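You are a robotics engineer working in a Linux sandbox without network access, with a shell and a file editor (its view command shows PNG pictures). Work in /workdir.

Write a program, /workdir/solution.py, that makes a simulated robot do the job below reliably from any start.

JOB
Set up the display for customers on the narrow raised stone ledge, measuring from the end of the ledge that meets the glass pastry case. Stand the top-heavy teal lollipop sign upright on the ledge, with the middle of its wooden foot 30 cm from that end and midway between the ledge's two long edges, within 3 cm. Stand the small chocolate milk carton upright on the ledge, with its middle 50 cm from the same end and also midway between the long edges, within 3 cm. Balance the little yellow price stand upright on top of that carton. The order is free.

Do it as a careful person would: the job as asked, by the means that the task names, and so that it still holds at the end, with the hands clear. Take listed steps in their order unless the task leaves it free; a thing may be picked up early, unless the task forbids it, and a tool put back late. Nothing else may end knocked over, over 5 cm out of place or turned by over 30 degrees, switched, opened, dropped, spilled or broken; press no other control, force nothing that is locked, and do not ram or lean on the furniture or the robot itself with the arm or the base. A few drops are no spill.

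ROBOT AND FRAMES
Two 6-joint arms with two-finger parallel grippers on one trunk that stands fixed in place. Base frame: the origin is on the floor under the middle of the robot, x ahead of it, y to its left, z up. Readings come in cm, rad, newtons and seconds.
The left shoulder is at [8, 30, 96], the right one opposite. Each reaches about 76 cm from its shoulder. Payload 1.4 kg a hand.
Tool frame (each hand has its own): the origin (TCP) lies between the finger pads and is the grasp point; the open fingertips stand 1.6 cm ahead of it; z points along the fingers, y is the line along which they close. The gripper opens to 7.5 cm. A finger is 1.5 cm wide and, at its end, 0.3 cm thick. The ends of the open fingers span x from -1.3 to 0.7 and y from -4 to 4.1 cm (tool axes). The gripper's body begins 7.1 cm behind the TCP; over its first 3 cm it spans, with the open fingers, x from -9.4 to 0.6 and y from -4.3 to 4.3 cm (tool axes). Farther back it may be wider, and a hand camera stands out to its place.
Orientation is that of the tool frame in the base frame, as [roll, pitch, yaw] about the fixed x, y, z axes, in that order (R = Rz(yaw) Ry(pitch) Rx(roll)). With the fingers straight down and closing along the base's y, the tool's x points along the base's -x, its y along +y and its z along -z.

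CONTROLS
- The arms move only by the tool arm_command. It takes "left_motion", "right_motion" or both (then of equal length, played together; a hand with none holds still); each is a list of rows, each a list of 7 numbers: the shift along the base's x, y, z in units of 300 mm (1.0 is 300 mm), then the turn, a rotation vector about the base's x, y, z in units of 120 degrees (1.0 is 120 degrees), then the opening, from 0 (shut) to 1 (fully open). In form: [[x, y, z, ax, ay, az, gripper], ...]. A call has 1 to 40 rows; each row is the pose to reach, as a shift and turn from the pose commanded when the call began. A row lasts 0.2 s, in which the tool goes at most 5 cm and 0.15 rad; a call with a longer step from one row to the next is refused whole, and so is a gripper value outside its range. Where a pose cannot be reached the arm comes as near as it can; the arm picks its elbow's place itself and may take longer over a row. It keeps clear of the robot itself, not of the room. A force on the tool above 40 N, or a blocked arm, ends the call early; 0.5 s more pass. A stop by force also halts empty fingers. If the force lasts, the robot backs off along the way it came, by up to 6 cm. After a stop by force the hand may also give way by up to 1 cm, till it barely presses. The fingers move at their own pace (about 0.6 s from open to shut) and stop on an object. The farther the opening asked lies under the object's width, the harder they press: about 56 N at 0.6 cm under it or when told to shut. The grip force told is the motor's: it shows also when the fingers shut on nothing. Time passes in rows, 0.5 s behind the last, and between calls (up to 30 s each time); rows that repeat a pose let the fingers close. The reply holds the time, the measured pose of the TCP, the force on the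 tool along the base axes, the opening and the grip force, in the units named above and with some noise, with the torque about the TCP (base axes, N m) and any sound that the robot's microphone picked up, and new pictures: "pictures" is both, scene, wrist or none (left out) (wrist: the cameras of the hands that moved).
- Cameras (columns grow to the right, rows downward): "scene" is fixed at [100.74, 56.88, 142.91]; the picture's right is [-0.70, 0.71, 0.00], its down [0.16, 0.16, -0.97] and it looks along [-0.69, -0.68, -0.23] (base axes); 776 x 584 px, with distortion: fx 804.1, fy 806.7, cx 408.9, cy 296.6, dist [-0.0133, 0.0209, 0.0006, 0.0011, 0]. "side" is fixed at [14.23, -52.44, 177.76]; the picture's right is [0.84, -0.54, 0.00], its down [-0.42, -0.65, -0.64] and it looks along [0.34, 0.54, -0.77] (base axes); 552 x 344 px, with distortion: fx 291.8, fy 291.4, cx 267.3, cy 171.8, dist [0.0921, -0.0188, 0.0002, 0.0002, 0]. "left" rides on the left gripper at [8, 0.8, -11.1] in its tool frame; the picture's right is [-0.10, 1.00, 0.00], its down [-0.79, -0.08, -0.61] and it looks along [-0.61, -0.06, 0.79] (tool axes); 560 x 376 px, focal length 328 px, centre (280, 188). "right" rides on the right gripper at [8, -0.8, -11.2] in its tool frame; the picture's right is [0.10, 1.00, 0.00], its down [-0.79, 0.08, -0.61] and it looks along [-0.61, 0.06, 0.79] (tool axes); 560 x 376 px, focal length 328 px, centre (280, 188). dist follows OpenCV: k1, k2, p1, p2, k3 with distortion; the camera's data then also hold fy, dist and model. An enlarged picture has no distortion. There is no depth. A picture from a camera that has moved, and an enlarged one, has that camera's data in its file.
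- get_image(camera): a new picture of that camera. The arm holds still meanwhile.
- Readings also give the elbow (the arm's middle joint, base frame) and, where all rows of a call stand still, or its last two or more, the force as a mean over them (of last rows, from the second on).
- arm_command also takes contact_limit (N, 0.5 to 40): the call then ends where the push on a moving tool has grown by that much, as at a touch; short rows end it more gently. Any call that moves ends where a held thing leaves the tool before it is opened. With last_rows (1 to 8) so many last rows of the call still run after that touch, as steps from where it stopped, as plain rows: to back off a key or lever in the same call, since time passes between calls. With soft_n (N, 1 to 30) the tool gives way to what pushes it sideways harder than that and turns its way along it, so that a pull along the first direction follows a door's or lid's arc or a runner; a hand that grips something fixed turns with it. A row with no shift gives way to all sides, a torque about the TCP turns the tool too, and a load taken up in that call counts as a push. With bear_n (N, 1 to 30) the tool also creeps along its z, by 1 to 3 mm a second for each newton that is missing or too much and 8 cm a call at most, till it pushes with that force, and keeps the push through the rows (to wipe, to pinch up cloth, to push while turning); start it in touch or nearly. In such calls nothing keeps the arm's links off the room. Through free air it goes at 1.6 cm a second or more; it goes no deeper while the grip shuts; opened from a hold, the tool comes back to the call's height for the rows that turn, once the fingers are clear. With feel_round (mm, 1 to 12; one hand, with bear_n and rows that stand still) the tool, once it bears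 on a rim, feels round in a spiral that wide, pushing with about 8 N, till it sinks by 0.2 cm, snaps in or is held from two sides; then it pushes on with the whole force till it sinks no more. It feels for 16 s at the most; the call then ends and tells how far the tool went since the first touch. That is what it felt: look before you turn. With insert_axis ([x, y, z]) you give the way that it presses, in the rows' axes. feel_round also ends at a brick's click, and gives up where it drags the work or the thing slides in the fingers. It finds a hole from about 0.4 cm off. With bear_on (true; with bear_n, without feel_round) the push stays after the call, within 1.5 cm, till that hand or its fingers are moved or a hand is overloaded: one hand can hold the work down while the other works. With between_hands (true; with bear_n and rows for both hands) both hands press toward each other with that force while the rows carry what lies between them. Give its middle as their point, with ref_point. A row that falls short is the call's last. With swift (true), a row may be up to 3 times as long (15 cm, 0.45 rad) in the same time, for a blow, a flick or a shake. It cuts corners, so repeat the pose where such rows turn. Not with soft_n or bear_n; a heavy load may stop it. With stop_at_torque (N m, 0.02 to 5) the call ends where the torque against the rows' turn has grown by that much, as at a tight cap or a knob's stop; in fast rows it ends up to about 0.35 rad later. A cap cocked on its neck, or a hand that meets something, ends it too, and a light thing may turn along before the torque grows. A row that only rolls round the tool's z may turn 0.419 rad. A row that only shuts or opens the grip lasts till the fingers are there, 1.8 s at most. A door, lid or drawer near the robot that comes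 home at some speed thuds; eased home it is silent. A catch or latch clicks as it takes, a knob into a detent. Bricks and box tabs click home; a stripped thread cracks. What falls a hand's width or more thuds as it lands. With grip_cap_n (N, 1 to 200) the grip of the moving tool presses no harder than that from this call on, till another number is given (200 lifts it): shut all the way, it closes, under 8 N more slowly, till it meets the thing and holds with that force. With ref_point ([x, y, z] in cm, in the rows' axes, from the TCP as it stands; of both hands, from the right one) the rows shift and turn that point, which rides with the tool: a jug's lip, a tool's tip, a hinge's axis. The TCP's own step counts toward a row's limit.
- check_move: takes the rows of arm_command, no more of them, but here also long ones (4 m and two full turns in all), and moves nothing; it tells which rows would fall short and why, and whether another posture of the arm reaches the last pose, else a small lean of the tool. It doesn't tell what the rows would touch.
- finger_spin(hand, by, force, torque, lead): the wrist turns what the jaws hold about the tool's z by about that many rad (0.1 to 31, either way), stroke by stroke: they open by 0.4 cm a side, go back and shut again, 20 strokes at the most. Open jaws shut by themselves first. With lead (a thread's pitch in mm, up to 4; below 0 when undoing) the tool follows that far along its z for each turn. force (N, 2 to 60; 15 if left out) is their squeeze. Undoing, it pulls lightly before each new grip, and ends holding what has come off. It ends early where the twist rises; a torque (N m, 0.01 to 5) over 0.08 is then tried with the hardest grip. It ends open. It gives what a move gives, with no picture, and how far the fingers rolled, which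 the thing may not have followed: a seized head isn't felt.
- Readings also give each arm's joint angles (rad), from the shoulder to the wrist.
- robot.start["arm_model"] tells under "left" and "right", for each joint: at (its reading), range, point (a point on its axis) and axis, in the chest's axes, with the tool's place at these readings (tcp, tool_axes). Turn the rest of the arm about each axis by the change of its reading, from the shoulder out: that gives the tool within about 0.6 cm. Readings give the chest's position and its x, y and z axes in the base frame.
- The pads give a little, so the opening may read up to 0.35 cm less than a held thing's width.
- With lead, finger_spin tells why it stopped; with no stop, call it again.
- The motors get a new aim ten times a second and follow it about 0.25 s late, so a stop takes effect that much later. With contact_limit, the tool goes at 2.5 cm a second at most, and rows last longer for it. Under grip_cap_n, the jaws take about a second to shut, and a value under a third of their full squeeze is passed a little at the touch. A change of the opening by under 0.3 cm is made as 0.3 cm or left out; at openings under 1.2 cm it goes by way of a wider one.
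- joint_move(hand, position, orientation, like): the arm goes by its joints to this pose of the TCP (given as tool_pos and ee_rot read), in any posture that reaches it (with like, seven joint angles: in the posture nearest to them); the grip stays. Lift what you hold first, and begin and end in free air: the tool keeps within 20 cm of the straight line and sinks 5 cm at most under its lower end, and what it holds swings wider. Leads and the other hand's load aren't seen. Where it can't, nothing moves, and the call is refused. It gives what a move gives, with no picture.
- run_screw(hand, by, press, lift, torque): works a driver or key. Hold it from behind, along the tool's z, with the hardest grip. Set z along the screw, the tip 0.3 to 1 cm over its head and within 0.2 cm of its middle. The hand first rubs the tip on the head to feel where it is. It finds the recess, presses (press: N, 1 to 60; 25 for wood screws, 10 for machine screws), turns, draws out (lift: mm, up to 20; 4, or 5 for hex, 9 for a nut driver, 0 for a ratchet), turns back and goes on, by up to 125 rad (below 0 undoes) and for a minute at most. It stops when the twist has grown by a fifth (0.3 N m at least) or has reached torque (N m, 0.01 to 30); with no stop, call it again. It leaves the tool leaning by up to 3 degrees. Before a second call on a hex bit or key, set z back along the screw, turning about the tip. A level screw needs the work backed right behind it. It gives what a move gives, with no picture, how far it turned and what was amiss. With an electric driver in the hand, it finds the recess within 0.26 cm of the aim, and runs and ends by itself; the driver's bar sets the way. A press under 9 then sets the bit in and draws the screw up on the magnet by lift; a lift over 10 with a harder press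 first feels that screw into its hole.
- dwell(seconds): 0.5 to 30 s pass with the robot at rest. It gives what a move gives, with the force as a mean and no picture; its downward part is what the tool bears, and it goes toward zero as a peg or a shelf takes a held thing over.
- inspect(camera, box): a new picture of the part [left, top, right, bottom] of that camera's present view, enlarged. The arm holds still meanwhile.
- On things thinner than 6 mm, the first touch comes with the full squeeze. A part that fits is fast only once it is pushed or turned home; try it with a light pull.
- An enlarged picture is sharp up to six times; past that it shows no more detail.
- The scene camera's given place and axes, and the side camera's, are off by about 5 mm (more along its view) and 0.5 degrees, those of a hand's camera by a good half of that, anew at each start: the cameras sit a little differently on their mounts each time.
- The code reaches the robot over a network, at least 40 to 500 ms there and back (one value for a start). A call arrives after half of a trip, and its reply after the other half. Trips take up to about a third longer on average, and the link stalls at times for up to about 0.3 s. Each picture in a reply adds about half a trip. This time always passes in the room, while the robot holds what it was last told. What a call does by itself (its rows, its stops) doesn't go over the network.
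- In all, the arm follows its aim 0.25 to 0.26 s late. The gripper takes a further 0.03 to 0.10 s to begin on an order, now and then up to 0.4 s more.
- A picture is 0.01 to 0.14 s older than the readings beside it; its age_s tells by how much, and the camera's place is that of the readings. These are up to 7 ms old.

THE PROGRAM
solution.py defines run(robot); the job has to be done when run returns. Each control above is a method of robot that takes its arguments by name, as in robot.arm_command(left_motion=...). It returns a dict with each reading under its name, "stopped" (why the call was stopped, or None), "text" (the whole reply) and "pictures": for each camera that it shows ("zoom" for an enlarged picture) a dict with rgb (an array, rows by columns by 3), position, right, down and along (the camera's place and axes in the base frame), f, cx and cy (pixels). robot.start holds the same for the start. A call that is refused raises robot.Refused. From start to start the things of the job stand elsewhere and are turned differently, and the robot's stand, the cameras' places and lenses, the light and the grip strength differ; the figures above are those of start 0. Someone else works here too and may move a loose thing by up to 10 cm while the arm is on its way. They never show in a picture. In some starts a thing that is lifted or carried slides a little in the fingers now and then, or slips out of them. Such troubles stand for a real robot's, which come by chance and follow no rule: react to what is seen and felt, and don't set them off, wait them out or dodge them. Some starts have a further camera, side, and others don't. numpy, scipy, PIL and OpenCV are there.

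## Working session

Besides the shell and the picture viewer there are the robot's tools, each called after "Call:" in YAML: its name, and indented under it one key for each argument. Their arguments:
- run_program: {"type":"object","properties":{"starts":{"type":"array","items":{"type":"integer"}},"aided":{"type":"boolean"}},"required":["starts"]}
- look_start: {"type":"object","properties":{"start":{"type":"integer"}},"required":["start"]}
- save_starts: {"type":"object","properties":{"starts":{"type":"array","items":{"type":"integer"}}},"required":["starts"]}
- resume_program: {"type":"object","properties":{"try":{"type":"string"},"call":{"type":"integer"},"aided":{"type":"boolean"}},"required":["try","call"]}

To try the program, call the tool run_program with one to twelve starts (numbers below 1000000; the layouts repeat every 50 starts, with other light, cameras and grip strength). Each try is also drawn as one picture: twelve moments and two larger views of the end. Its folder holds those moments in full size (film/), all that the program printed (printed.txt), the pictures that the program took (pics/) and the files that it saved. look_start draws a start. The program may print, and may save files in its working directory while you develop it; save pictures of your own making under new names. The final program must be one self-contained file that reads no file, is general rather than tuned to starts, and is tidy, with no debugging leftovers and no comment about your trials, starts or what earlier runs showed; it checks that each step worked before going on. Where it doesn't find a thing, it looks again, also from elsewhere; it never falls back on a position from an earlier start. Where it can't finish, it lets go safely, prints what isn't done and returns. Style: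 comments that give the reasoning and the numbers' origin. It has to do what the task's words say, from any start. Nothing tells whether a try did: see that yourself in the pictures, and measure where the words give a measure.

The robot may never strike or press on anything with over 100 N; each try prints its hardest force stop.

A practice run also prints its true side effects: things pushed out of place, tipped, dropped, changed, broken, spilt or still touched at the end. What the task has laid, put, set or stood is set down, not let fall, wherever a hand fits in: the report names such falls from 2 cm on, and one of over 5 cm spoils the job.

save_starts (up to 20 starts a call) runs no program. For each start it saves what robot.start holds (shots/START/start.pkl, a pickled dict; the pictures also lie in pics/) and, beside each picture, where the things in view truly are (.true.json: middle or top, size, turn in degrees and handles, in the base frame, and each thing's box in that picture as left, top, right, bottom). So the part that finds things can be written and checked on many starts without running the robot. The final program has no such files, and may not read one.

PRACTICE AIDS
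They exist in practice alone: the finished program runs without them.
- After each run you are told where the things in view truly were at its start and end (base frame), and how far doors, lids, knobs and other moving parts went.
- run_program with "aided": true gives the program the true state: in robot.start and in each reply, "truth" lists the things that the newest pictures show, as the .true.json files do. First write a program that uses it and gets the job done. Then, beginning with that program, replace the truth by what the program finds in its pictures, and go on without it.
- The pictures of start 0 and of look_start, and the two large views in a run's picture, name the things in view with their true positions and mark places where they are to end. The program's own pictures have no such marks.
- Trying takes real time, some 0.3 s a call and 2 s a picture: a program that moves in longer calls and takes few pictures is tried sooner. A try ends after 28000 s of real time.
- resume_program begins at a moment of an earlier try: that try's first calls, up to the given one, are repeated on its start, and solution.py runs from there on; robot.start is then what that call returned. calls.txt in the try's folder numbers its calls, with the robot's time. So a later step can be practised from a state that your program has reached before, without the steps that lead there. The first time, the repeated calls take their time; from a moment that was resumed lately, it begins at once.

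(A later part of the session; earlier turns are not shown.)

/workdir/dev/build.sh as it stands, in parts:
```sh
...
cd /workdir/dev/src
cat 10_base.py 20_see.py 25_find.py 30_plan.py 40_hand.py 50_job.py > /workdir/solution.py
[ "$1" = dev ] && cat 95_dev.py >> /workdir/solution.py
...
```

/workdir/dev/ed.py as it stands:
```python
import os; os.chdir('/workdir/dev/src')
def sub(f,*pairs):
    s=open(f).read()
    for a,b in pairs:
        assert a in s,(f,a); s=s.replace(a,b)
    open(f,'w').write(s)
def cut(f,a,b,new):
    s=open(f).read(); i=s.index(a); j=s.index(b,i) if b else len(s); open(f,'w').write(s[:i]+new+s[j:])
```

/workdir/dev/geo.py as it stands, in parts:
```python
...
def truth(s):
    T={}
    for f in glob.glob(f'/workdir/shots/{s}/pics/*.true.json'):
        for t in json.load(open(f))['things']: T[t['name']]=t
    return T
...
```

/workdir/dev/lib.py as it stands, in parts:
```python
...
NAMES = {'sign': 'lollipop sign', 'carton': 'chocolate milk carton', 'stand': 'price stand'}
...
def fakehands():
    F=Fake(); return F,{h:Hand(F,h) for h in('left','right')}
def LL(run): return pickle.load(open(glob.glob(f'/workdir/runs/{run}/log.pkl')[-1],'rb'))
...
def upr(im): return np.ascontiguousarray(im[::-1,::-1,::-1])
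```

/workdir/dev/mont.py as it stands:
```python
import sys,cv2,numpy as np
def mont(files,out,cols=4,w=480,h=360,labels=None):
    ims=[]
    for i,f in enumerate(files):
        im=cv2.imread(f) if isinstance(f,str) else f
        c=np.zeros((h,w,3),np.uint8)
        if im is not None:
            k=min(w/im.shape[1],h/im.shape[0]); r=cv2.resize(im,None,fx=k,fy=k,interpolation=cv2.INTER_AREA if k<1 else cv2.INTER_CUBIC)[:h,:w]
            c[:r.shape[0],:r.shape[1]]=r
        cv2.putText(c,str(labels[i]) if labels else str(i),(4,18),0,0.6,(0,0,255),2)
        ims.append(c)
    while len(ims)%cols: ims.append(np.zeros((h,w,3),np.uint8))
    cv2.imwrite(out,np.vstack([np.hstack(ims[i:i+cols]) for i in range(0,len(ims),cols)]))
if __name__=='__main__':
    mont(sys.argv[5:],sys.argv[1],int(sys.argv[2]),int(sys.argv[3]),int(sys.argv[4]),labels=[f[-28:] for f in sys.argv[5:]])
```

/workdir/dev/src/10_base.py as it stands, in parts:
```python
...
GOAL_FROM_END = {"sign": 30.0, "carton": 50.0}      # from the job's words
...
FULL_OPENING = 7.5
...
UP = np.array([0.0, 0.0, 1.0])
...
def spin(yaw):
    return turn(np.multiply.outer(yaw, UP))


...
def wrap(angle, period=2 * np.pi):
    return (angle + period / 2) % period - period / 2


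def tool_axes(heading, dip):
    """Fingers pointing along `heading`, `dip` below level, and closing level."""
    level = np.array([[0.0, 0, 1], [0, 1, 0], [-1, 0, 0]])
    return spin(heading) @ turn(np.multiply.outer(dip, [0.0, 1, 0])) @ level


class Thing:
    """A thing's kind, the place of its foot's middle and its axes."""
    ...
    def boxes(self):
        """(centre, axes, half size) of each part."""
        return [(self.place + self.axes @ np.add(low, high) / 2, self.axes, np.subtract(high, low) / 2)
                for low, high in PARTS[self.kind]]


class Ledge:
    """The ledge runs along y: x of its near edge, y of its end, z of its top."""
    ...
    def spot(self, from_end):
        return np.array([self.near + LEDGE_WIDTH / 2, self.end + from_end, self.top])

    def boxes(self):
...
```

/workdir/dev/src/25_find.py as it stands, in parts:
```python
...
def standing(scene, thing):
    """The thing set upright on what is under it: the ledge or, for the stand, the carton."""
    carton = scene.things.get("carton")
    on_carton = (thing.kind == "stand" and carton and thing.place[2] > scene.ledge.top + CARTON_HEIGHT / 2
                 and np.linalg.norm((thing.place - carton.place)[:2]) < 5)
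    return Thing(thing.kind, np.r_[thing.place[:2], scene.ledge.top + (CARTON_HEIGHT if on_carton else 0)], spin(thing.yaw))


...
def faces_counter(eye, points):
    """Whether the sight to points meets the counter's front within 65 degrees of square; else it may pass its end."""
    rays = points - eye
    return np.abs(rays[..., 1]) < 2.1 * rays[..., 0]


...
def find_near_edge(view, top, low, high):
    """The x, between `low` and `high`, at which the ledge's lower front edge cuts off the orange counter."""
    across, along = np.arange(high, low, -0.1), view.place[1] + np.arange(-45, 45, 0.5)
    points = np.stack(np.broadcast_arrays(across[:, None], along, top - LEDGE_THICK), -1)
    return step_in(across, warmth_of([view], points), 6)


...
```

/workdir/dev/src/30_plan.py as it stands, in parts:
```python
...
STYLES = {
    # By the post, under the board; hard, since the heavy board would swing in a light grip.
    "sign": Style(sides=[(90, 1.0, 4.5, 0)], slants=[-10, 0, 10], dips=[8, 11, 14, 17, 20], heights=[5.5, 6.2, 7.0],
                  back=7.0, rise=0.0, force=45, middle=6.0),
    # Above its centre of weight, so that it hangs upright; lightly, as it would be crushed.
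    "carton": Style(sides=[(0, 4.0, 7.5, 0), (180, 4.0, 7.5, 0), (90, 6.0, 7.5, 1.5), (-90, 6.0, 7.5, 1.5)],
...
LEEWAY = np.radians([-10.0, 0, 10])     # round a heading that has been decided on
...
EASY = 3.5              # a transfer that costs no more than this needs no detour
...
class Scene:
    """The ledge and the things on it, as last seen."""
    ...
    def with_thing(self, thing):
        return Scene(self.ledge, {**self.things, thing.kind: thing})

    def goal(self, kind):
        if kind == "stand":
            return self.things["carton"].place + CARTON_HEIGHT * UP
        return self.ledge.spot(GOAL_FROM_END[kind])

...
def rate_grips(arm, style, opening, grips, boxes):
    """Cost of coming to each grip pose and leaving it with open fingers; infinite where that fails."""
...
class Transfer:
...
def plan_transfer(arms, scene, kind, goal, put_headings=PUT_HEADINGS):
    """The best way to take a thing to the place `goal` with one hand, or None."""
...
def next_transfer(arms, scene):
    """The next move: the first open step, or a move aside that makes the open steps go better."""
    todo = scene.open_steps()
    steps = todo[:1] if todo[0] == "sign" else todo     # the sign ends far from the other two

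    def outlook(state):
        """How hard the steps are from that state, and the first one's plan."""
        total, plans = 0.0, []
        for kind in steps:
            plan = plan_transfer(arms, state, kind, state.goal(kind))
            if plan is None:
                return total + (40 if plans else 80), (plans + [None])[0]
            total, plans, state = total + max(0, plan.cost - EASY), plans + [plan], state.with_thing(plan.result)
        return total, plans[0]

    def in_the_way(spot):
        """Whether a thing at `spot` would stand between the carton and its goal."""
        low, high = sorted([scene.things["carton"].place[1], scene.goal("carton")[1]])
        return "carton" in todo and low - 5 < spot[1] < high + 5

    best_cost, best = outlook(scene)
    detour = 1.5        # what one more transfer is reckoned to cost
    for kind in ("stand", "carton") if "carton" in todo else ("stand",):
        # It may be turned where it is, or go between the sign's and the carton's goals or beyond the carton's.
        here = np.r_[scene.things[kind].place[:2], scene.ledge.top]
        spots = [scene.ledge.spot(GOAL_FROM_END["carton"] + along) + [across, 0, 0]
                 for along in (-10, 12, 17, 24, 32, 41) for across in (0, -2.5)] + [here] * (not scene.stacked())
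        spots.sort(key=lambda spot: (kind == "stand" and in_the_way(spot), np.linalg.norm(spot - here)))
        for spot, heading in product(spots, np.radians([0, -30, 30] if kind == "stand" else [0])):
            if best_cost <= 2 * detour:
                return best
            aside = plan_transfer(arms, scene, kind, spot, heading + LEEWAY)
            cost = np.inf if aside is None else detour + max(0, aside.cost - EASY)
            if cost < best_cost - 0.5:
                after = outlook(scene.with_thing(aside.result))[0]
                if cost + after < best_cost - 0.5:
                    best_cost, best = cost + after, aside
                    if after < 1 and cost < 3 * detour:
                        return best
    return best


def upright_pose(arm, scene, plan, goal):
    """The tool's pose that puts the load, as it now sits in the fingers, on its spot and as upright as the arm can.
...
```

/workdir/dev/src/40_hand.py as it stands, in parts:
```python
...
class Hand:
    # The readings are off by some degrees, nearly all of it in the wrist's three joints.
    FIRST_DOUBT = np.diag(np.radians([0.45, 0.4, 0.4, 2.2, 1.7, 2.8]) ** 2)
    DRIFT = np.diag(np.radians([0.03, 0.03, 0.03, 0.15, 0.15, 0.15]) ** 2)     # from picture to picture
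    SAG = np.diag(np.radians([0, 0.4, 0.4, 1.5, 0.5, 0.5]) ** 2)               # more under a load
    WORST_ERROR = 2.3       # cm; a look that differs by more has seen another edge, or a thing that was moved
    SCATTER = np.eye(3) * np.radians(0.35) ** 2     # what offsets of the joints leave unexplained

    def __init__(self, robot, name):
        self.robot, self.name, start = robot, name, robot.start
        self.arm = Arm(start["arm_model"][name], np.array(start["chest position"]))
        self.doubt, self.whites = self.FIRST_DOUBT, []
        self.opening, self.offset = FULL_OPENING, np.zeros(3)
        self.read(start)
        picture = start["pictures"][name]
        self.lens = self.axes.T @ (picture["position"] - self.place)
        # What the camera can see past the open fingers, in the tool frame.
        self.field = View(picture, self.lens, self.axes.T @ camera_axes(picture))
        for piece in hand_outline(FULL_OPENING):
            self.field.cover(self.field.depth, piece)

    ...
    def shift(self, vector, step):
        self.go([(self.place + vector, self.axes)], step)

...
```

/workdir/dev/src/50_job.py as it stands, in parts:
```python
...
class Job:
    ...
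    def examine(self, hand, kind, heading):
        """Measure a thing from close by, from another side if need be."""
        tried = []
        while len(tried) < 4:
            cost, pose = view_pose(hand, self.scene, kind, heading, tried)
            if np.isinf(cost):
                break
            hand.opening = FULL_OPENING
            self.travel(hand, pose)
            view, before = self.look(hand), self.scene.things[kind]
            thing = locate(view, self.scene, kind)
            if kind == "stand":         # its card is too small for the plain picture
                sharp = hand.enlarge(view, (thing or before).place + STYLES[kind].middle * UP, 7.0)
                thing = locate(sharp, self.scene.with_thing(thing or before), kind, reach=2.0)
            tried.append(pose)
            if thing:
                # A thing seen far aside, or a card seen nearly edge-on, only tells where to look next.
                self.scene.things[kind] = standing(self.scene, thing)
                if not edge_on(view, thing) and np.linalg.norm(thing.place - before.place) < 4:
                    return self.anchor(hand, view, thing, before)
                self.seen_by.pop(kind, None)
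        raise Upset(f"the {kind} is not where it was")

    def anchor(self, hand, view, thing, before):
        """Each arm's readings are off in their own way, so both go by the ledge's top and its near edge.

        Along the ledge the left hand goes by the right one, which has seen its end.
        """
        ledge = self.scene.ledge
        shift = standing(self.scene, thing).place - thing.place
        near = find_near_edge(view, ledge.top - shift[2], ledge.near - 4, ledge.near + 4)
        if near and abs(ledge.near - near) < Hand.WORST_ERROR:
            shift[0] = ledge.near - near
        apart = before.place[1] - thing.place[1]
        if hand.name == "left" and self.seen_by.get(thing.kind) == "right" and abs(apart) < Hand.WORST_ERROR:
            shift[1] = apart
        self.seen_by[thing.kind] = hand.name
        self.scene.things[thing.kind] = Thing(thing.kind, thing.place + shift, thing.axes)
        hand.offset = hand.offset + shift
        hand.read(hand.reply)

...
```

View /workdir/runs/017_start164/film.png

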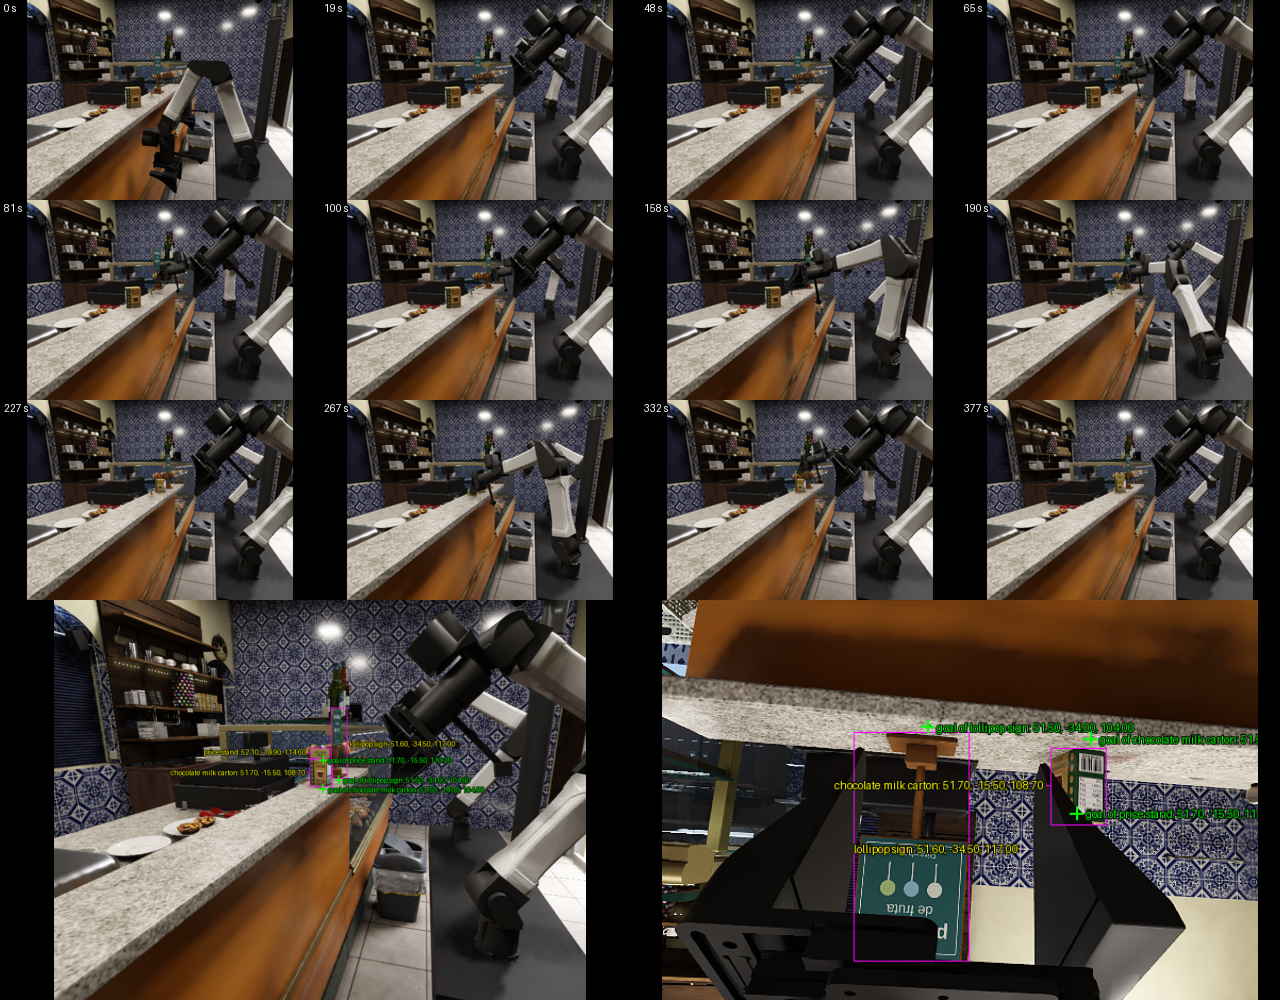

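```bash
cd /workdir/dev; cut -c1-140 ../runs/017_start164/dev.txt | grep -v down; tail -12 ../runs/017_start166/dev.txt | cut -c1-140; head -8 ../runs/017_start165/dev.txt | cut -c1-140;  python3 t18.py "[('017_start166',37),('017_start166',38),('017_start166',39),('017_start165',7)]"
```

```text
survey 4 (0.3,-1.2) (0.5,0.1,0.0)2 (0.2,0.3,0.0)2 (-0.4,-0.1,0.0)-4
  look#4-4 ca l (0.4,-0.1,0.0)-0 off (-0.0,0.0,0.1)  [51.9,22.8,108.7] y37 t0
  look#5-6 st l (-0.3,-0.3,0.0)0 off (0.1,0.0,-0.1)  [52.3,1.2,106.1] y-59 t0
  look#7-7 si r (0.5,-0.4,0.0)-0 off (0.3,0.0,-0.1)  [53.2,-14.2,116.9] y-90 t0
  look#8-8 si r (0.5,-0.5,0.0)-0 off (0.2,0.0,-0.1)  [53.2,-14.2,116.9] y-90 t0
sign r c0.1 w1.0 op4.5 az-0>-0 dip11 up2.5 t54
  pre#9 (-0.4,-0.1,0.6) [53.2,-14.2,116.9] y-90 t0
  grip 0.9 39.6 True
  held#10 w0.9 [53.4,-14.5,119.4] y-91 t1 (-0.2,-0.5,-0.4)0  fit (-0.2,-0.8,0.4)2 t1 
  held#11 w0.9 [51.7,-34.7,120.4] y-91 t3 (-0.2,0.2,-0.4)0  fit (-1.3,0.2,0.0)-0 t5 
  look#12-12 si r (0.4,-0.8,-0.0)-0 off (0.4,0.0,-0.2)  [51.6,-34.5,117.0] y-90 t0
  look#13-13 ca l (0.2,-0.2,0.0)-0 off (-0.1,0.0,0.1)  [51.9,22.8,108.7] y37 t0
carton l c9.3 w4.0 op7.5 az29>-10 dip10 up6.2 t152
  pre#14 (0.1,0.1,-0.1) [51.9,22.8,108.7] y37 t0
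  grip 4.06 9.8 True
  held#15 w4.0 [49.0,22.8,114.7] y28 t3 (0.1,-0.0,-0.3)0  fit (0.4,0.0,-0.2)1 t3 
  held#16 w4.0 [48.4,-14.8,115.7] y-9 t4 (0.1,0.1,0.0)-0  fit (0.4,-0.0,0.1)1 t4 
  look#17-17 ca r (0.4,-0.4,0.0)0 off (0.4,0.0,-0.2)  [51.7,-15.5,108.7] y-10 t0
  look#18-19 st l (-0.2,-0.4,0.0)0 off (0.1,0.0,-0.1)  [52.3,1.2,106.1] y-59 t0
stand* l c3.2 w0.2 op5.0 az-39>-20 dip20 up2.5 t230
  pre#20 (-0.1,0.2,-0.0) [52.3,1.2,106.1] y-59 t0
  grip 0.16 9.5 True
  held#21 w0.16 [52.1,1.3,108.6] y-39 t1 (0.2,-0.3,-0.1)1   
  held#22 w0.16 [51.8,1.4,109.1] y-21 t1 (0.3,-0.3,-0.1)0   
  look#23-24 st r (0.1,-1.0,0.0)0 off (0.3,0.0,-0.2)  [52.0,1.0,106.1] y-20 t0
  look#25-25 ca r (0.4,-0.7,0.0)0 off (0.2,0.0,-0.2)  [51.7,-15.5,108.7] y-10 t0
  look#26-27 st r (0.1,-1.0,0.0)0 off (0.3,0.0,-0.3)  [52.0,1.0,106.1] y-20 t0
stand r c0.8 w0.2 op5.0 az-10>-10 dip14 up11.0 t303
  pre#28 (-0.3,-0.3,0.2) [52.0,1.0,106.1] y-20 t0
  grip 0.16 9.7 True
  held#29 w0.16 [51.7,0.7,117.3] y-9 t0 (0.2,-1.1,-0.4)-0   
  held#30 w0.16 [52.3,-14.9,116.9] y-10 t1 (0.0,-1.1,-0.4)-0   
  look#31-32 st r (-0.1,-1.5,0.0)1 off (0.2,0.0,-0.4)  [52.1,-14.9,114.6] y-10 t0
  look#33-34 st r (0.0,-1.4,0.0)0 off (0.2,0.0,-0.3) noedge [52.1,-14.9,114.6] y-10 t0
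  look#35-35 ca r (0.4,-0.5,0.0)0 off (0.3,0.0,-0.2)  [51.7,-15.5,108.7] y-10 t0
  look#36-36 si r (0.5,-0.7,-0.0)-0 off (0.4,0.0,-0.0)  [51.6,-34.5,117.0] y-90 t0
clock 376.3 cpu 73
  pre#32 (3.6,0.4,-0.0) [54.0,-18.9,106.1] y160 t0
  grip 0.14 20.6 True
  held#33 w0.14 [53.9,-18.6,117.0] y170 t0 (-1.1,0.4,0.1)0   
  held#34 w0.14 [56.3,-8.7,117.0] y170 t0 (-1.0,0.3,0.1)0   
  down 1.62 1.0 0.44 0.21 0.21 0.21 0.22 True 0.14
  look#35-36 st r (-3.3,-1.5,0.0)5 off (0.5,0.0,-0.4)  [56.8,-8.3,114.6] y170 t0
    #37 stand look: stand (2.2,1.2,-0.2) (-1.0,-0.2,-0.2)1
    #38 stand look: stand (-2.2,-1.4,0.3) (-3.3,-1.6,0.1)5
  look#37-38 st r (-3.5,-1.6,0.0)5 off (0.3,0.0,-0.5)  [56.8,-8.3,114.6] y170 t0
  look#39-39 ca r (-1.1,-0.1,0.0)0 off (-0.3,0.0,-0.1)  [56.4,-8.0,108.7] y138 t0
  look#40-40 si r (-1.1,-0.1,-0.0)0 off (-0.2,0.0,-0.3)  [56.3,-28.1,117.0] y-90 t0
clock 248.1 cpu 35
survey 4 (0.6,1.0) (0.2,-0.8,0.0)-1 (-1.0,-0.1,0.0)-1 (-1.3,0.2,0.0)-13
  look#4-4 ca l (0.6,-0.2,0.0)-0 off (1.3,0.0,-0.1)  [50.4,19.2,108.7] y14 t0
  look#5-6 st l (1.1,-0.6,0.0)-1 off (1.7,0.0,-0.4)  [51.7,11.8,106.1] y55 t0
    #7 sign look: sign (2.4,1.6,-0.5) (2.5,0.9,-0.4)0
  look#7-7 si r (0.8,0.9,0.0)0 off (-1.7,0.0,0.5)  [53.6,-15.2,116.9] y-90 t0
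  look#8-8 si r (0.7,0.6,0.0)0 off (-1.7,0.0,0.3)  [53.6,-15.2,116.9] y-90 t0
sign r c0.1 w1.0 op4.5 az0>0 dip11 up2.5 t41
  pre#9 (0.2,-0.3,1.1) [53.6,-15.2,116.9] y-90 t0
166 37 stand look found [-0.9 -0.2 -0.2] 0 [1415.78    0.96    0.97] m0.81 | truth [-0.9 -0.1 -0.3] 0 [1509.37    0.99    0.98] m0.78 | before [-3.3 -1.5  0. ]
166 38 stand look zoom found [-3.2 -1.6  0.1] 5 [1646.94    0.98    1.  ] m0.71 | truth [-0.7 -0.  -0.3] -0 [1500.64    1.      0.97] m0.76 | before [-3.3 -1.5  0. ]
166 39 carton look found [-0.4 -0.1 -0.4] 0 [7417.12    0.84    0.94] m0.56 | truth [-0.4 -0.1 -0.4] 0 [7344.98    0.83    0.96] m0.56 | before [-1.1 -0.3  0. ]
165 7 sign look found [ 2.5  0.9 -0.4] 0 [6555.96    0.94    0.68] m0.86 | truth [ 2.5  0.9 -0.4] 0 [6566.85    0.94    0.68] m0.85 | before [ 0.2 -0.8  0. ]
```

View /workdir/dev/m1.png

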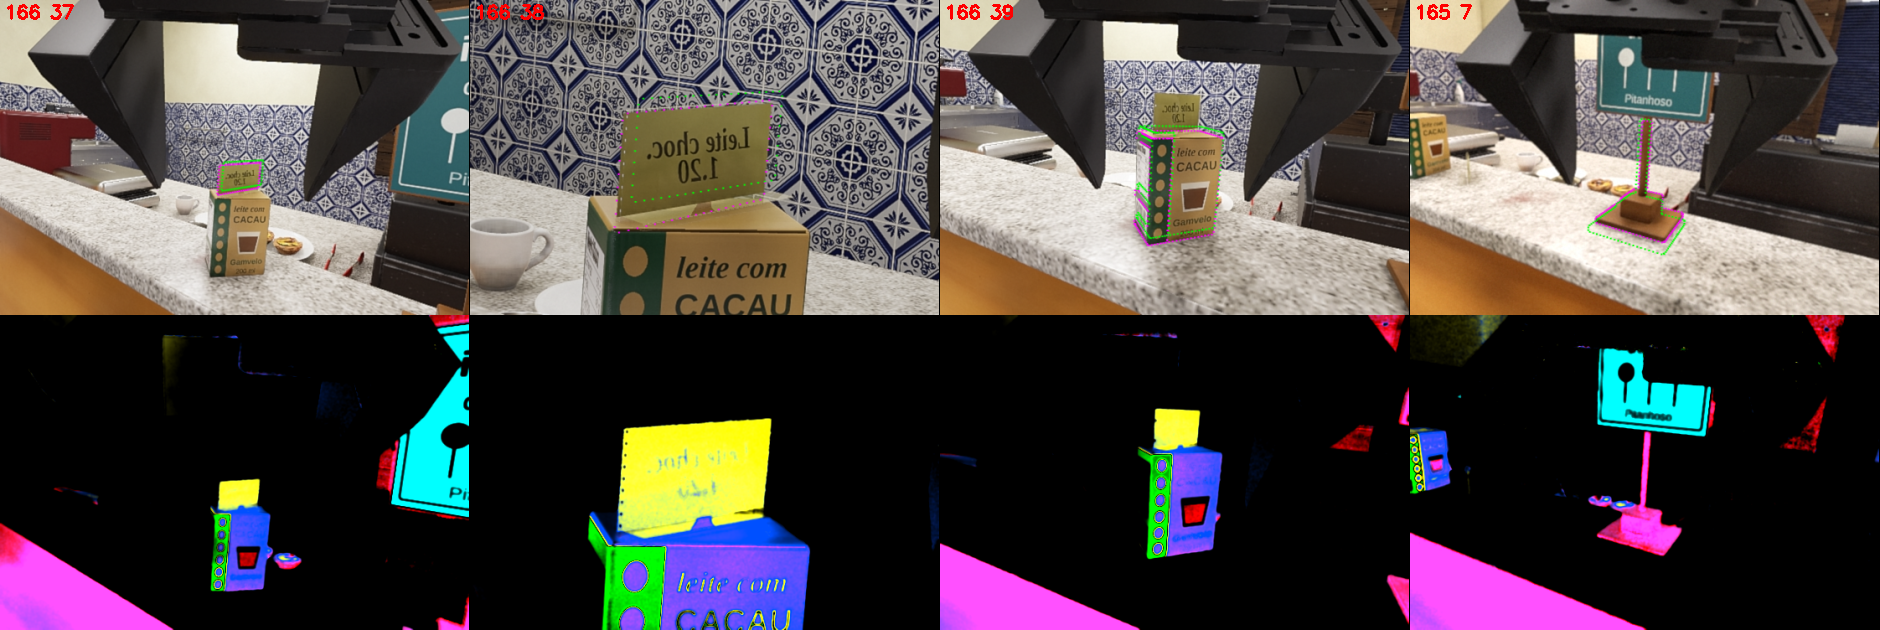

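```bash
cd /workdir/dev; cat > e8.py <<'E'
from ed import *
sub('50_job.py',
("""        near = find_near_edge(view, ledge.top - shift[2], ledge.near - 4, ledge.near + 4)
        if near and abs(ledge.near - near) < Hand.WORST_ERROR:
            shift[0] = ledge.near - near
""","""        near = find_near_edge(view, ledge.top - shift[2], ledge.near - 5, ledge.near + 5)
        if near:        # once the hand has agreed with the ledge, a large difference has to show twice
            agrees = abs(ledge.near - near) < Hand.SCATTER_CM
            shift[0] = (ledge.near - near) * (agrees or not hand.anchored)
            hand.anchored = agrees
"""),
("abs(apart) < Hand.WORST_ERROR:","abs(apart) < 2.5:    # else it was moved"),
("""            if thing:
                # A thing seen far aside""","""            if thing and abs(standing(self.scene, thing).place[2] - thing.place[2]) < 2.5:     # else it stands on nothing
                # A thing seen far aside"""))
sub('40_hand.py',("    WORST_ERROR = 2.3       # cm; a look that differs by more has seen another edge, or a thing that was moved\n",""),
("        self.opening, self.offset = FULL_OPENING, np.zeros(3)\n","        self.opening, self.offset, self.anchored = FULL_OPENING, np.zeros(3), False\n"))
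sub('50_job.py',("< Hand.SCATTER_CM","< 1.5"))
sub('25_find.py',("(thing.place - carton.place)[:2]) < 5)","(thing.place - carton.place)[:2]) < 7)      # its mirror image makes it look nearer"),
("2.1 * rays[..., 0]","2.5 * rays[..., 0]"),("within 65 degrees","within 68 degrees"))
cut('30_plan.py',"    def outlook(state):","    def in_the_way(spot):",
'''    detour = 1.5        # what one more transfer is reckoned to cost

    def direct(state):
        """How hard the steps are from that state, and the first one's plan."""
        total, plans = 0.0, []
        for kind in steps:
            plan = plan_transfer(arms, state, kind, state.goal(kind))
            if plan is None:
                return total + (40 if plans else 80), (plans + [None])[0]
            total, plans, state = total + max(0, plan.cost - EASY), plans + [plan], state.with_thing(plan.result)
        return total, plans[0]

    def outlook(state):
        """The same, but the stand may first go out of the carton's way, to wait between the two goals."""
        options = [direct(state)]
        if options[0][0] > 2 * detour and "carton" in steps:
            aside = plan_transfer(arms, state, "stand", state.ledge.spot(np.mean(list(GOAL_FROM_END.values()))), LEEWAY)
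            if aside:
                options.append((detour + max(0, aside.cost - EASY) + direct(state.with_thing(aside.result))[0], aside))
        return min(options, key=lambda option: option[0])

''')
sub('30_plan.py',("    best_cost, best = outlook(scene)\n    detour = 1.5        # what one more transfer is reckoned to cost\n","    best_cost, best = outlook(scene)\n"),
("if after < 1 and cost < 3 * detour:","if cost + after < 3 * detour:"),("    steps = todo[:1] if todo[0] == \"sign\" else todo     # the sign ends far from the other two\n\n","    steps = todo[:1] if todo[0] == \"sign\" else todo     # the sign ends far from the other two\n"))
E
python3 e8.py && ./build.sh dev && (python3 tplan.py > p0.txt & python3 tplan.py 3 > p1.txt; wait; cut -c1-230 p0.txt p1.txt)
```

```text
1508 /workdir/solution.py
[-0.2  -0.64  1.7   1.32  1.43 -0.15] True 0.15266659361523743
[-0.21 -0.64  1.7   1.32  1.43 -0.15] True 0.15275003950712113
 0 | si r c0.1 h5.5 d11 up2 | st*-2,40 r c5.8 w0 az72>-10 d37 up2 | ca l c0.3 w4 az-67>-40 d31 up2 | st r c0.8 w0 az-10>-10 d14 up11  6.5
 1 | si r c4.0 h5.5 d17 up2 | ca*0,74 l c0.3 w4 az8>10 d24 up2 | st*0,40 l c1.5 w0 az21>0 d14 up2 | ca l c0.1 w4 az10>-10 d31 up2 | st r c0.6 w0 az0>0 d14 up11  18.1
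 2 | si r c0.1 h5.5 d11 up2 | st*0,40 r c0.8 w0 az-1>0 d14 up2 | ca r c0.2 w4 az38>30 d17 up2 | st r c0.7 w0 az0>30 d14 up11  3.8
 3 | si r c0.1 h5.5 d11 up2 | st*0,40 r c3.2 w0 az15>10 d14 up2 | ca r c0.0 w4 az53>50 d31 up2 | st r c1.1 w0 az0>50 d14 up11  4.0
 4 | si r c0.1 h5.5 d11 up2 | st*0,40 r c0.9 w0 az22>0 d14 up2 | ca l c1.6 w6 az-36>-40 d24 up2 | st r c0.8 w0 az0>50 d14 up11  3.4
 5 | si r c0.1 h5.5 d11 up2 | st*2,61 l c3.9 w0 az-66>-10 d37 up2 | st*0,40 r c0.8 w0 az-10>-10 d14 up2 | ca l c0.0 w4 az-44>-40 d31 up2 | st r c0.8 w0 az-10>-10 d14 up11  19.3
 6 | si r c0.1 h5.5 d11 up2 | st*0,40 r c0.8 w0 az3>0 d14 up2 | ca l c1.6 w6 az-17>-20 d24 up2 | st r c0.8 w0 az0>0 d14 up11  3.2
 7 | si r c0.1 h5.5 d11 up2 | st*-2,40 l c3.7 w0 az-59>-40 d37 up2 | ca l c0.1 w4 az-54>-50 d31 up2 | st l c2.0 w0 az-20>-50 d14 up11  8.9
 8 | si r c0.1 h5.5 d11 up2 | st*0,40 r c2.3 w0 az-21>-10 d14 up2 | ca l c0.2 w4 az10>-10 d17 up2 | st r c0.5 w0 az-10>-10 d14 up11  3.0
 9 | si r c0.1 h5.5 d11 up2 | st*0,40 l c1.2 w0 az-21>-10 d14 up2 | ca l c0.0 w4 az-3>0 d31 up2 | st l c0.6 w0 az-10>0 d14 up11  3.7
10 | si r c0.1 h5.5 d11 up2 | st*0,40 r c1.0 w0 az-10>-10 d14 up2 | ca l c0.3 w4 az33>-10 d17 up2 | st r c0.5 w0 az-10>-10 d14 up11  3.6
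11 | si r c0.1 h5.5 d11 up2 | st*0,40 r c1.0 w0 az42>0 d14 up2 | ca l c1.5 w6 az-30>-30 d31 up2 | st r c0.8 w0 az0>0 d14 up11  3.5
12 | si r c0.1 h5.5 d11 up2 | st*0,40 r c5.3 w0 az43>0 d14 up2 | ca l c0.3 w4 az28>-10 d24 up2 | st r c0.6 w0 az0>-10 d14 up11  53.6
13 | si r c0.1 h5.5 d11 up2 | st*0,40 r c1.0 w0 az29>0 d14 up2 | ca l c0.1 w4 az-18>-20 d24 up2 | st r c0.6 w0 az0>-10 d14 up11  3.1
14 | si r c0.1 h5.5 d11 up2 | st*-2,40 l c4.2 w0 az-29>-40 d14 up2 | ca l c0.5 w4 az37>-40 d24 up2 | st r c2.1 w0 az-20>-30 d14 up11  7.5
15 | si r c0.1 h5.5 d11 up2 | st*0,40 r c2.4 w0 az35>0 d14 up2 | ca l c0.1 w4 az14>-10 d31 up2 | st r c0.6 w0 az0>-10 d14 up11  3.3
16 | si r c0.1 h5.5 d11 up2 | st*0,40 r c1.2 w0 az-17>-10 d14 up2 | ca l c1.9 w4 az-41>-40 d24 up2 | st r c0.8 w0 az-10>-10 d14 up11  3.5
17 | si r c0.1 h5.5 d11 up2 | st*0,40 l c1.3 w0 az28>0 d14 up2 | ca l c0.0 w4 az-8>-10 d31 up2 | st r c0.6 w0 az0>0 d14 up11  4.1
18 | si r c0.1 h5.5 d11 up2 | st*0,40 r c0.9 w0 az19>0 d14 up2 | ca l c1.6 w6 az-9>-10 d24 up2 | st r c0.8 w0 az0>0 d14 up11  2.9
19 | si r c0.1 h5.5 d11 up2 | st*0,40 r c1.2 w0 az5>0 d14 up2 | ca l c0.1 w4 az-15>-10 d24 up2 | st r c0.6 w0 az0>-10 d14 up11  3.2
[-0.2  -0.64  1.7   1.32  1.43 -0.15] True 0.15266659361523743
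[-0.21 -0.64  1.7   1.32  1.43 -0.15] True 0.15275003950712113
 0 | si r c0.1 h5.5 d11 up2 | st*0,40 r c0.8 w0 az-7>-10 d14 up2 | ca l c1.6 w6 az-2>-10 d24 up2 | st r c0.8 w0 az-10>-10 d14 up11  3.7
 2 | si r c0.1 h5.5 d11 up2 | st*0,40 r c1.0 w0 az41>0 d14 up2 | ca l c0.1 w4 az-20>-20 d24 up2 | st r c0.6 w0 az-0>-20 d14 up11  3.2
 3 | si r c0.1 h5.5 d11 up2 | st*-2,40 r c7.9 w0 az62>-10 d37 up2 | ca l c0.0 w4 az-26>-30 d31 up2 | st r c0.8 w0 az-10>-10 d14 up11  24.9
 4 | si r c0.1 h5.5 d11 up2 | st*0,40 r c0.9 w0 az25>10 d14 up2 | ca l c0.2 w4 az-46>-40 d31 up2 | st r c0.8 w0 az10>10 d14 up11  3.3
 5 | si r c0.1 h5.5 d11 up2 | st*0,40 l c0.8 w0 az-9>-10 d14 up2 | ca l c1.7 w6 az22>-10 d31 up2 | st r c0.8 w0 az-10>-10 d14 up11  3.3
 6 | si r c0.1 h5.5 d11 up2 | st*0,40 r c4.1 w0 az43>0 d14 up2 | ca l c0.4 w4 az-51>-40 d24 up2 | st r c0.8 w0 az0>0 d14 up11  3.4
 7 | si r c0.1 h5.5 d11 up2 | st*0,40 r c2.2 w0 az21>10 d14 up2 | ca l c1.5 w6 az-31>-30 d31 up2 | st r c0.8 w0 az10>50 d14 up11  3.6
 8 | si r c0.1 h5.5 d11 up2 | st*0,40 r c1.2 w0 az-28>-10 d14 up2 | ca l c0.2 w4 az8>-10 d17 up2 | st r c0.5 w0 az-10>-10 d14 up11  2.8
10 | si r c0.1 h5.5 d11 up2 | ca l c8.3 w4 az15>0 d10 up6 NONE 31.5
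11 | si r c0.1 h5.5 d11 up2 | st*0,40 l c5.4 w0 az-46>-10 d20 up2 | ca l c0.0 w4 az-31>-30 d31 up2 | st r c0.7 w0 az-10>-20 d14 up11  70.6
12 | si r c0.1 h5.5 d11 up2 | st*0,40 l c1.6 w0 az-8>-10 d14 up2 | ca l c0.1 w4 az-11>-10 d24 up2 | st r c0.5 w0 az-10>-10 d14 up11  3.3
13 | si r c0.3 h5.5 d11 up2 | ca*0,82 l c0.4 w4 az-13>-10 d31 up2 | st*0,40 l c1.7 w0 az6>-10 d14 up2 | ca l c0.1 w4 az-10>-10 d24 up2 | st r c0.5 w0 az-10>-10 d14 up11  19.0
14 | si r c0.1 h5.5 d11 up2 | st*-2,40 l c5.7 w0 az-37>-40 d14 up2 | ca l c1.7 w6 az4>-20 d17 up2 | st r c2.2 w0 az-20>-20 d14 up11  6.5
16 | si r c0.1 h5.5 d11 up2 | st*0,40 r c0.8 w0 az-11>-10 d14 up2 | ca l c2.6 w4 az-40>-40 d24 up2 | st r c0.8 w0 az-10>-10 d14 up11  4.7
18 | si r c0.1 h5.5 d11 up2 | st*-2,40 l c2.2 w0 az-45>-40 d14 up2 | ca l c0.1 w4 az-1>-10 d24 up2 | st r c1.9 w0 az-20>-10 d14 up11  6.8
19 | si r c0.1 h5.5 d11 up2 | st*0,40 r c10.9 w0 az33>-20 d26 up2 | ca l c0.1 w4 az-31>-30 d24 up2 | st r c0.8 w0 az-20>-10 d14 up11  35.3
```

```bash
cd /workdir/dev; cat > t32.py <<'E'
from lib import *
F,H=fakehands(); arms={h:H[h].arm for h in ('right','left')}
o=[]
for s in range(20):
    T=truth(s); l=T["customers' ledge"]['top']; t=T['price stand']; c=T[NAMES['carton']]; g=T[NAMES['sign']]
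    o.append([l[0],l[1]-95,t['centre'][0]-l[0],t['centre'][1]-l[1]+95,np.degrees(wrap(np.radians(t['yaw']),np.pi)),c['centre'][0]-l[0],c['centre'][1]-l[1]+95,g['centre'][0]-l[0],g['centre'][1]-l[1]+95])
print(np.min(o,0),'\n',np.max(o,0),'\n',np.sort(np.array(o)[:,4]))
def best(S):
    th=S.things['stand']; st=STYLES['stand']; r=np.inf
    sl,di=(g.ravel() for g in np.meshgrid(st.slants,st.dips))
    for arm in arms.values():
        for side in (0,np.pi):
            h=wrap(th.yaw+side+sl)
            if np.abs(h).min()>np.pi/2: continue
            c=rate_grips(arm,st,5.0,(np.tile(th.place+2.5*UP,(len(h),1)),tool_axes(h,di)),S.ledge.boxes())+(sl/.3)**2
            r=min(r,c.min())
    return r
for cx,dx in ((46.25,-2),(46.25,2),(51.25,2),(56.25,-2),(56.25,0),(56.25,2.5)):
    print('ledge',cx,'dx',dx)
    for y in (-5,2,9,16,23):
        L=Ledge(cx-7,-58.75,104.5)
        print('  y',y,' '.join(f"{best(Scene(L,{'stand':Thing('stand',[cx+dx,y,104.5],spin(np.radians(a)))})):5.1f}" for a in (45,60,70,80,90,100,110,120,135)))
E
python3 t32.py
```

```text
[ 46.2 -63.8  -2.1  56.1 -88.   -4.2  63.8  -1.9  37.4] 
 [ 56.2 -48.8   2.7  72.9  73.    2.   87.6   4.7  49.7] 
 [-88. -76. -69. -59. -41. -31. -27. -10.  -5.  -1.   3.   5.  19.  21.  22.  29.  38.  42.  55.  73.]
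ledge 46.25 dx -2
  y -5   0.3   0.7   1.7   1.8   2.1   1.8   1.7   0.7   0.3
  y 2   0.3   0.7   1.7   1.8   2.1   1.8   1.7   0.7   0.3
  y 9   0.3   0.7   1.7   2.0   2.4   2.0   1.7   0.7   0.3
  y 16   0.3   0.7   1.7   3.4   3.3   2.3   1.7   0.7   0.3
  y 23   0.3   0.7   1.7   3.4   4.8   3.1   1.7   0.7   0.3
ledge 46.25 dx 2
  y -5   1.5   1.7   1.7   2.0   2.5   2.1   1.8   1.8   1.5
  y 2   1.5   1.7   1.8   2.1   2.3   2.0   1.7   1.7   1.5
  y 9   1.5   2.1   2.5   3.5   3.1   2.1   1.8   1.7   1.5
  y 16   1.8   4.0   8.6   5.2   3.5   2.5   2.0   1.7   1.5
  y 23   1.6   3.0   4.7   inf   5.1   3.4   2.4   2.0   1.5
ledge 51.25 dx 2
  y -5   1.5   1.8   2.1   2.9   3.9   5.6   5.2   3.5   1.6
  y 2   1.5   2.1   3.0   4.1   4.8   3.1   2.1   1.8   1.5
  y 9   1.8   4.0   8.1   5.1   3.4   2.4   2.1   1.8   1.5
  y 16   1.7   4.0   inf   inf   4.8   3.1   2.1   1.8   1.5
  y 23   1.6   3.0   4.7   inf   5.4   3.7   2.7   2.0   1.5
ledge 56.25 dx -2
  y -5   0.3   0.7   1.7   2.9   4.6   3.4   1.7   0.7   0.3
  y 2   0.3   0.7   1.7   3.4   4.9   3.2   1.7   0.7   0.3
  y 9   0.3   0.7   1.7   3.4   4.6   2.9   1.7   0.7   0.3
  y 16   0.3   0.7   1.7   3.4   4.6   2.9   1.7   0.7   0.3
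  y 23   0.6   1.2   2.2   3.9   5.3   3.4   1.7   0.7   0.3
ledge 56.25 dx 0
  y -5   0.6   1.8   2.9   4.6   inf   inf   3.7   2.0   0.6
  y 2   0.6   2.0   3.7   7.0   inf   5.2   3.5   2.0   0.6
  y 9   0.6   2.0   3.7   inf   5.4   3.7   2.7   1.8   0.6
  y 16   0.6   2.0   3.7   inf   5.1   3.4   2.4   1.8   0.6
  y 23   0.6   2.0   3.7   inf   inf   4.6   2.9   1.8   0.6
ledge 56.25 dx 2.5
  y -5   2.0   3.7   5.4   inf   inf   inf   inf   4.8   2.0
  y 2   2.0   4.8   inf   inf   inf   inf  14.1   4.3   2.0
  y 9   2.0   5.7   inf   inf   inf   inf   4.6   2.9   1.8
  y 16   2.0   4.8   inf   inf   inf   5.1   3.4   2.4   1.7
  y 23   2.0   4.3  14.3   inf   inf   5.4   3.7   2.7   1.7
```

```bash
cd /workdir/dev; python3 - <<'E'
from lib import *
print(truth(0)['price stand'])
for s in range(20): t=truth(s); print(s,t['price stand']['centre'],t['price stand']['yaw'],t["customers' ledge"]['top'][0],end=' | ')
ims=[]
for run,i in (('017_start164',6),('017_start164',24),('017_start161',6),('017_start162',6),('017_start167',6),('017_start168',6)):
    L=LL(run); ims.append(upr(np.asarray(L[i]['pic']['rgb'],np.uint8)))
mont(ims,'m1.png',3,560,376,['']*6)
E
```

```text
{'name': 'price stand', 'centre': [51.1, 0.5, 106.1], 'size': [6.8, 1.2, 3.2], 'yaw': 92.0, 'tilt': 0, 'foot_top_z': [104.5, 107.7]}
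0 [51.1, 0.5, 106.1] 92.0 51.2 | 1 [58.8, 17.2, 106.1] 21.0 56.2 | 2 [50.2, -0.2, 106.1] 179.0 51.2 | 3 [45.5, 2.6, 106.1] -175.0 46.2 | 4 [51.0, 3.9, 106.1] -158.0 51.2 | 5 [53.4, 7.5, 106.1] 104.0 51.2 | 6 [51.2, 14.1, 106.1] 3.0 51.2 | 7 [53.9, 10.0, 106.1] -69.0 51.2 | 8 [55.4, -0.6, 106.1] 139.0 56.2 | 9 [50.1, 11.8, 106.1] 149.0 51.2 | 10 [57.5, 5.5, 106.1] 170.0 56.2 | 11 [50.4, 13.7, 106.1] 42.0 51.2 | 12 [55.9, 16.6, 106.1] -107.0 56.2 | 13 [57.2, 10.0, 106.1] 29.0 56.2 | 14 [52.3, 1.2, 106.1] -59.0 51.2 | 15 [51.7, 11.8, 106.1] 55.0 51.2 | 16 [54.1, 0.8, 106.1] 153.0 56.2 | 17 [57.0, 14.2, 106.1] -142.0 56.2 | 18 [50.4, -2.7, 106.1] 19.0 51.2 | 19 [58.0, 8.8, 106.1] -5.0 56.2 | 
```

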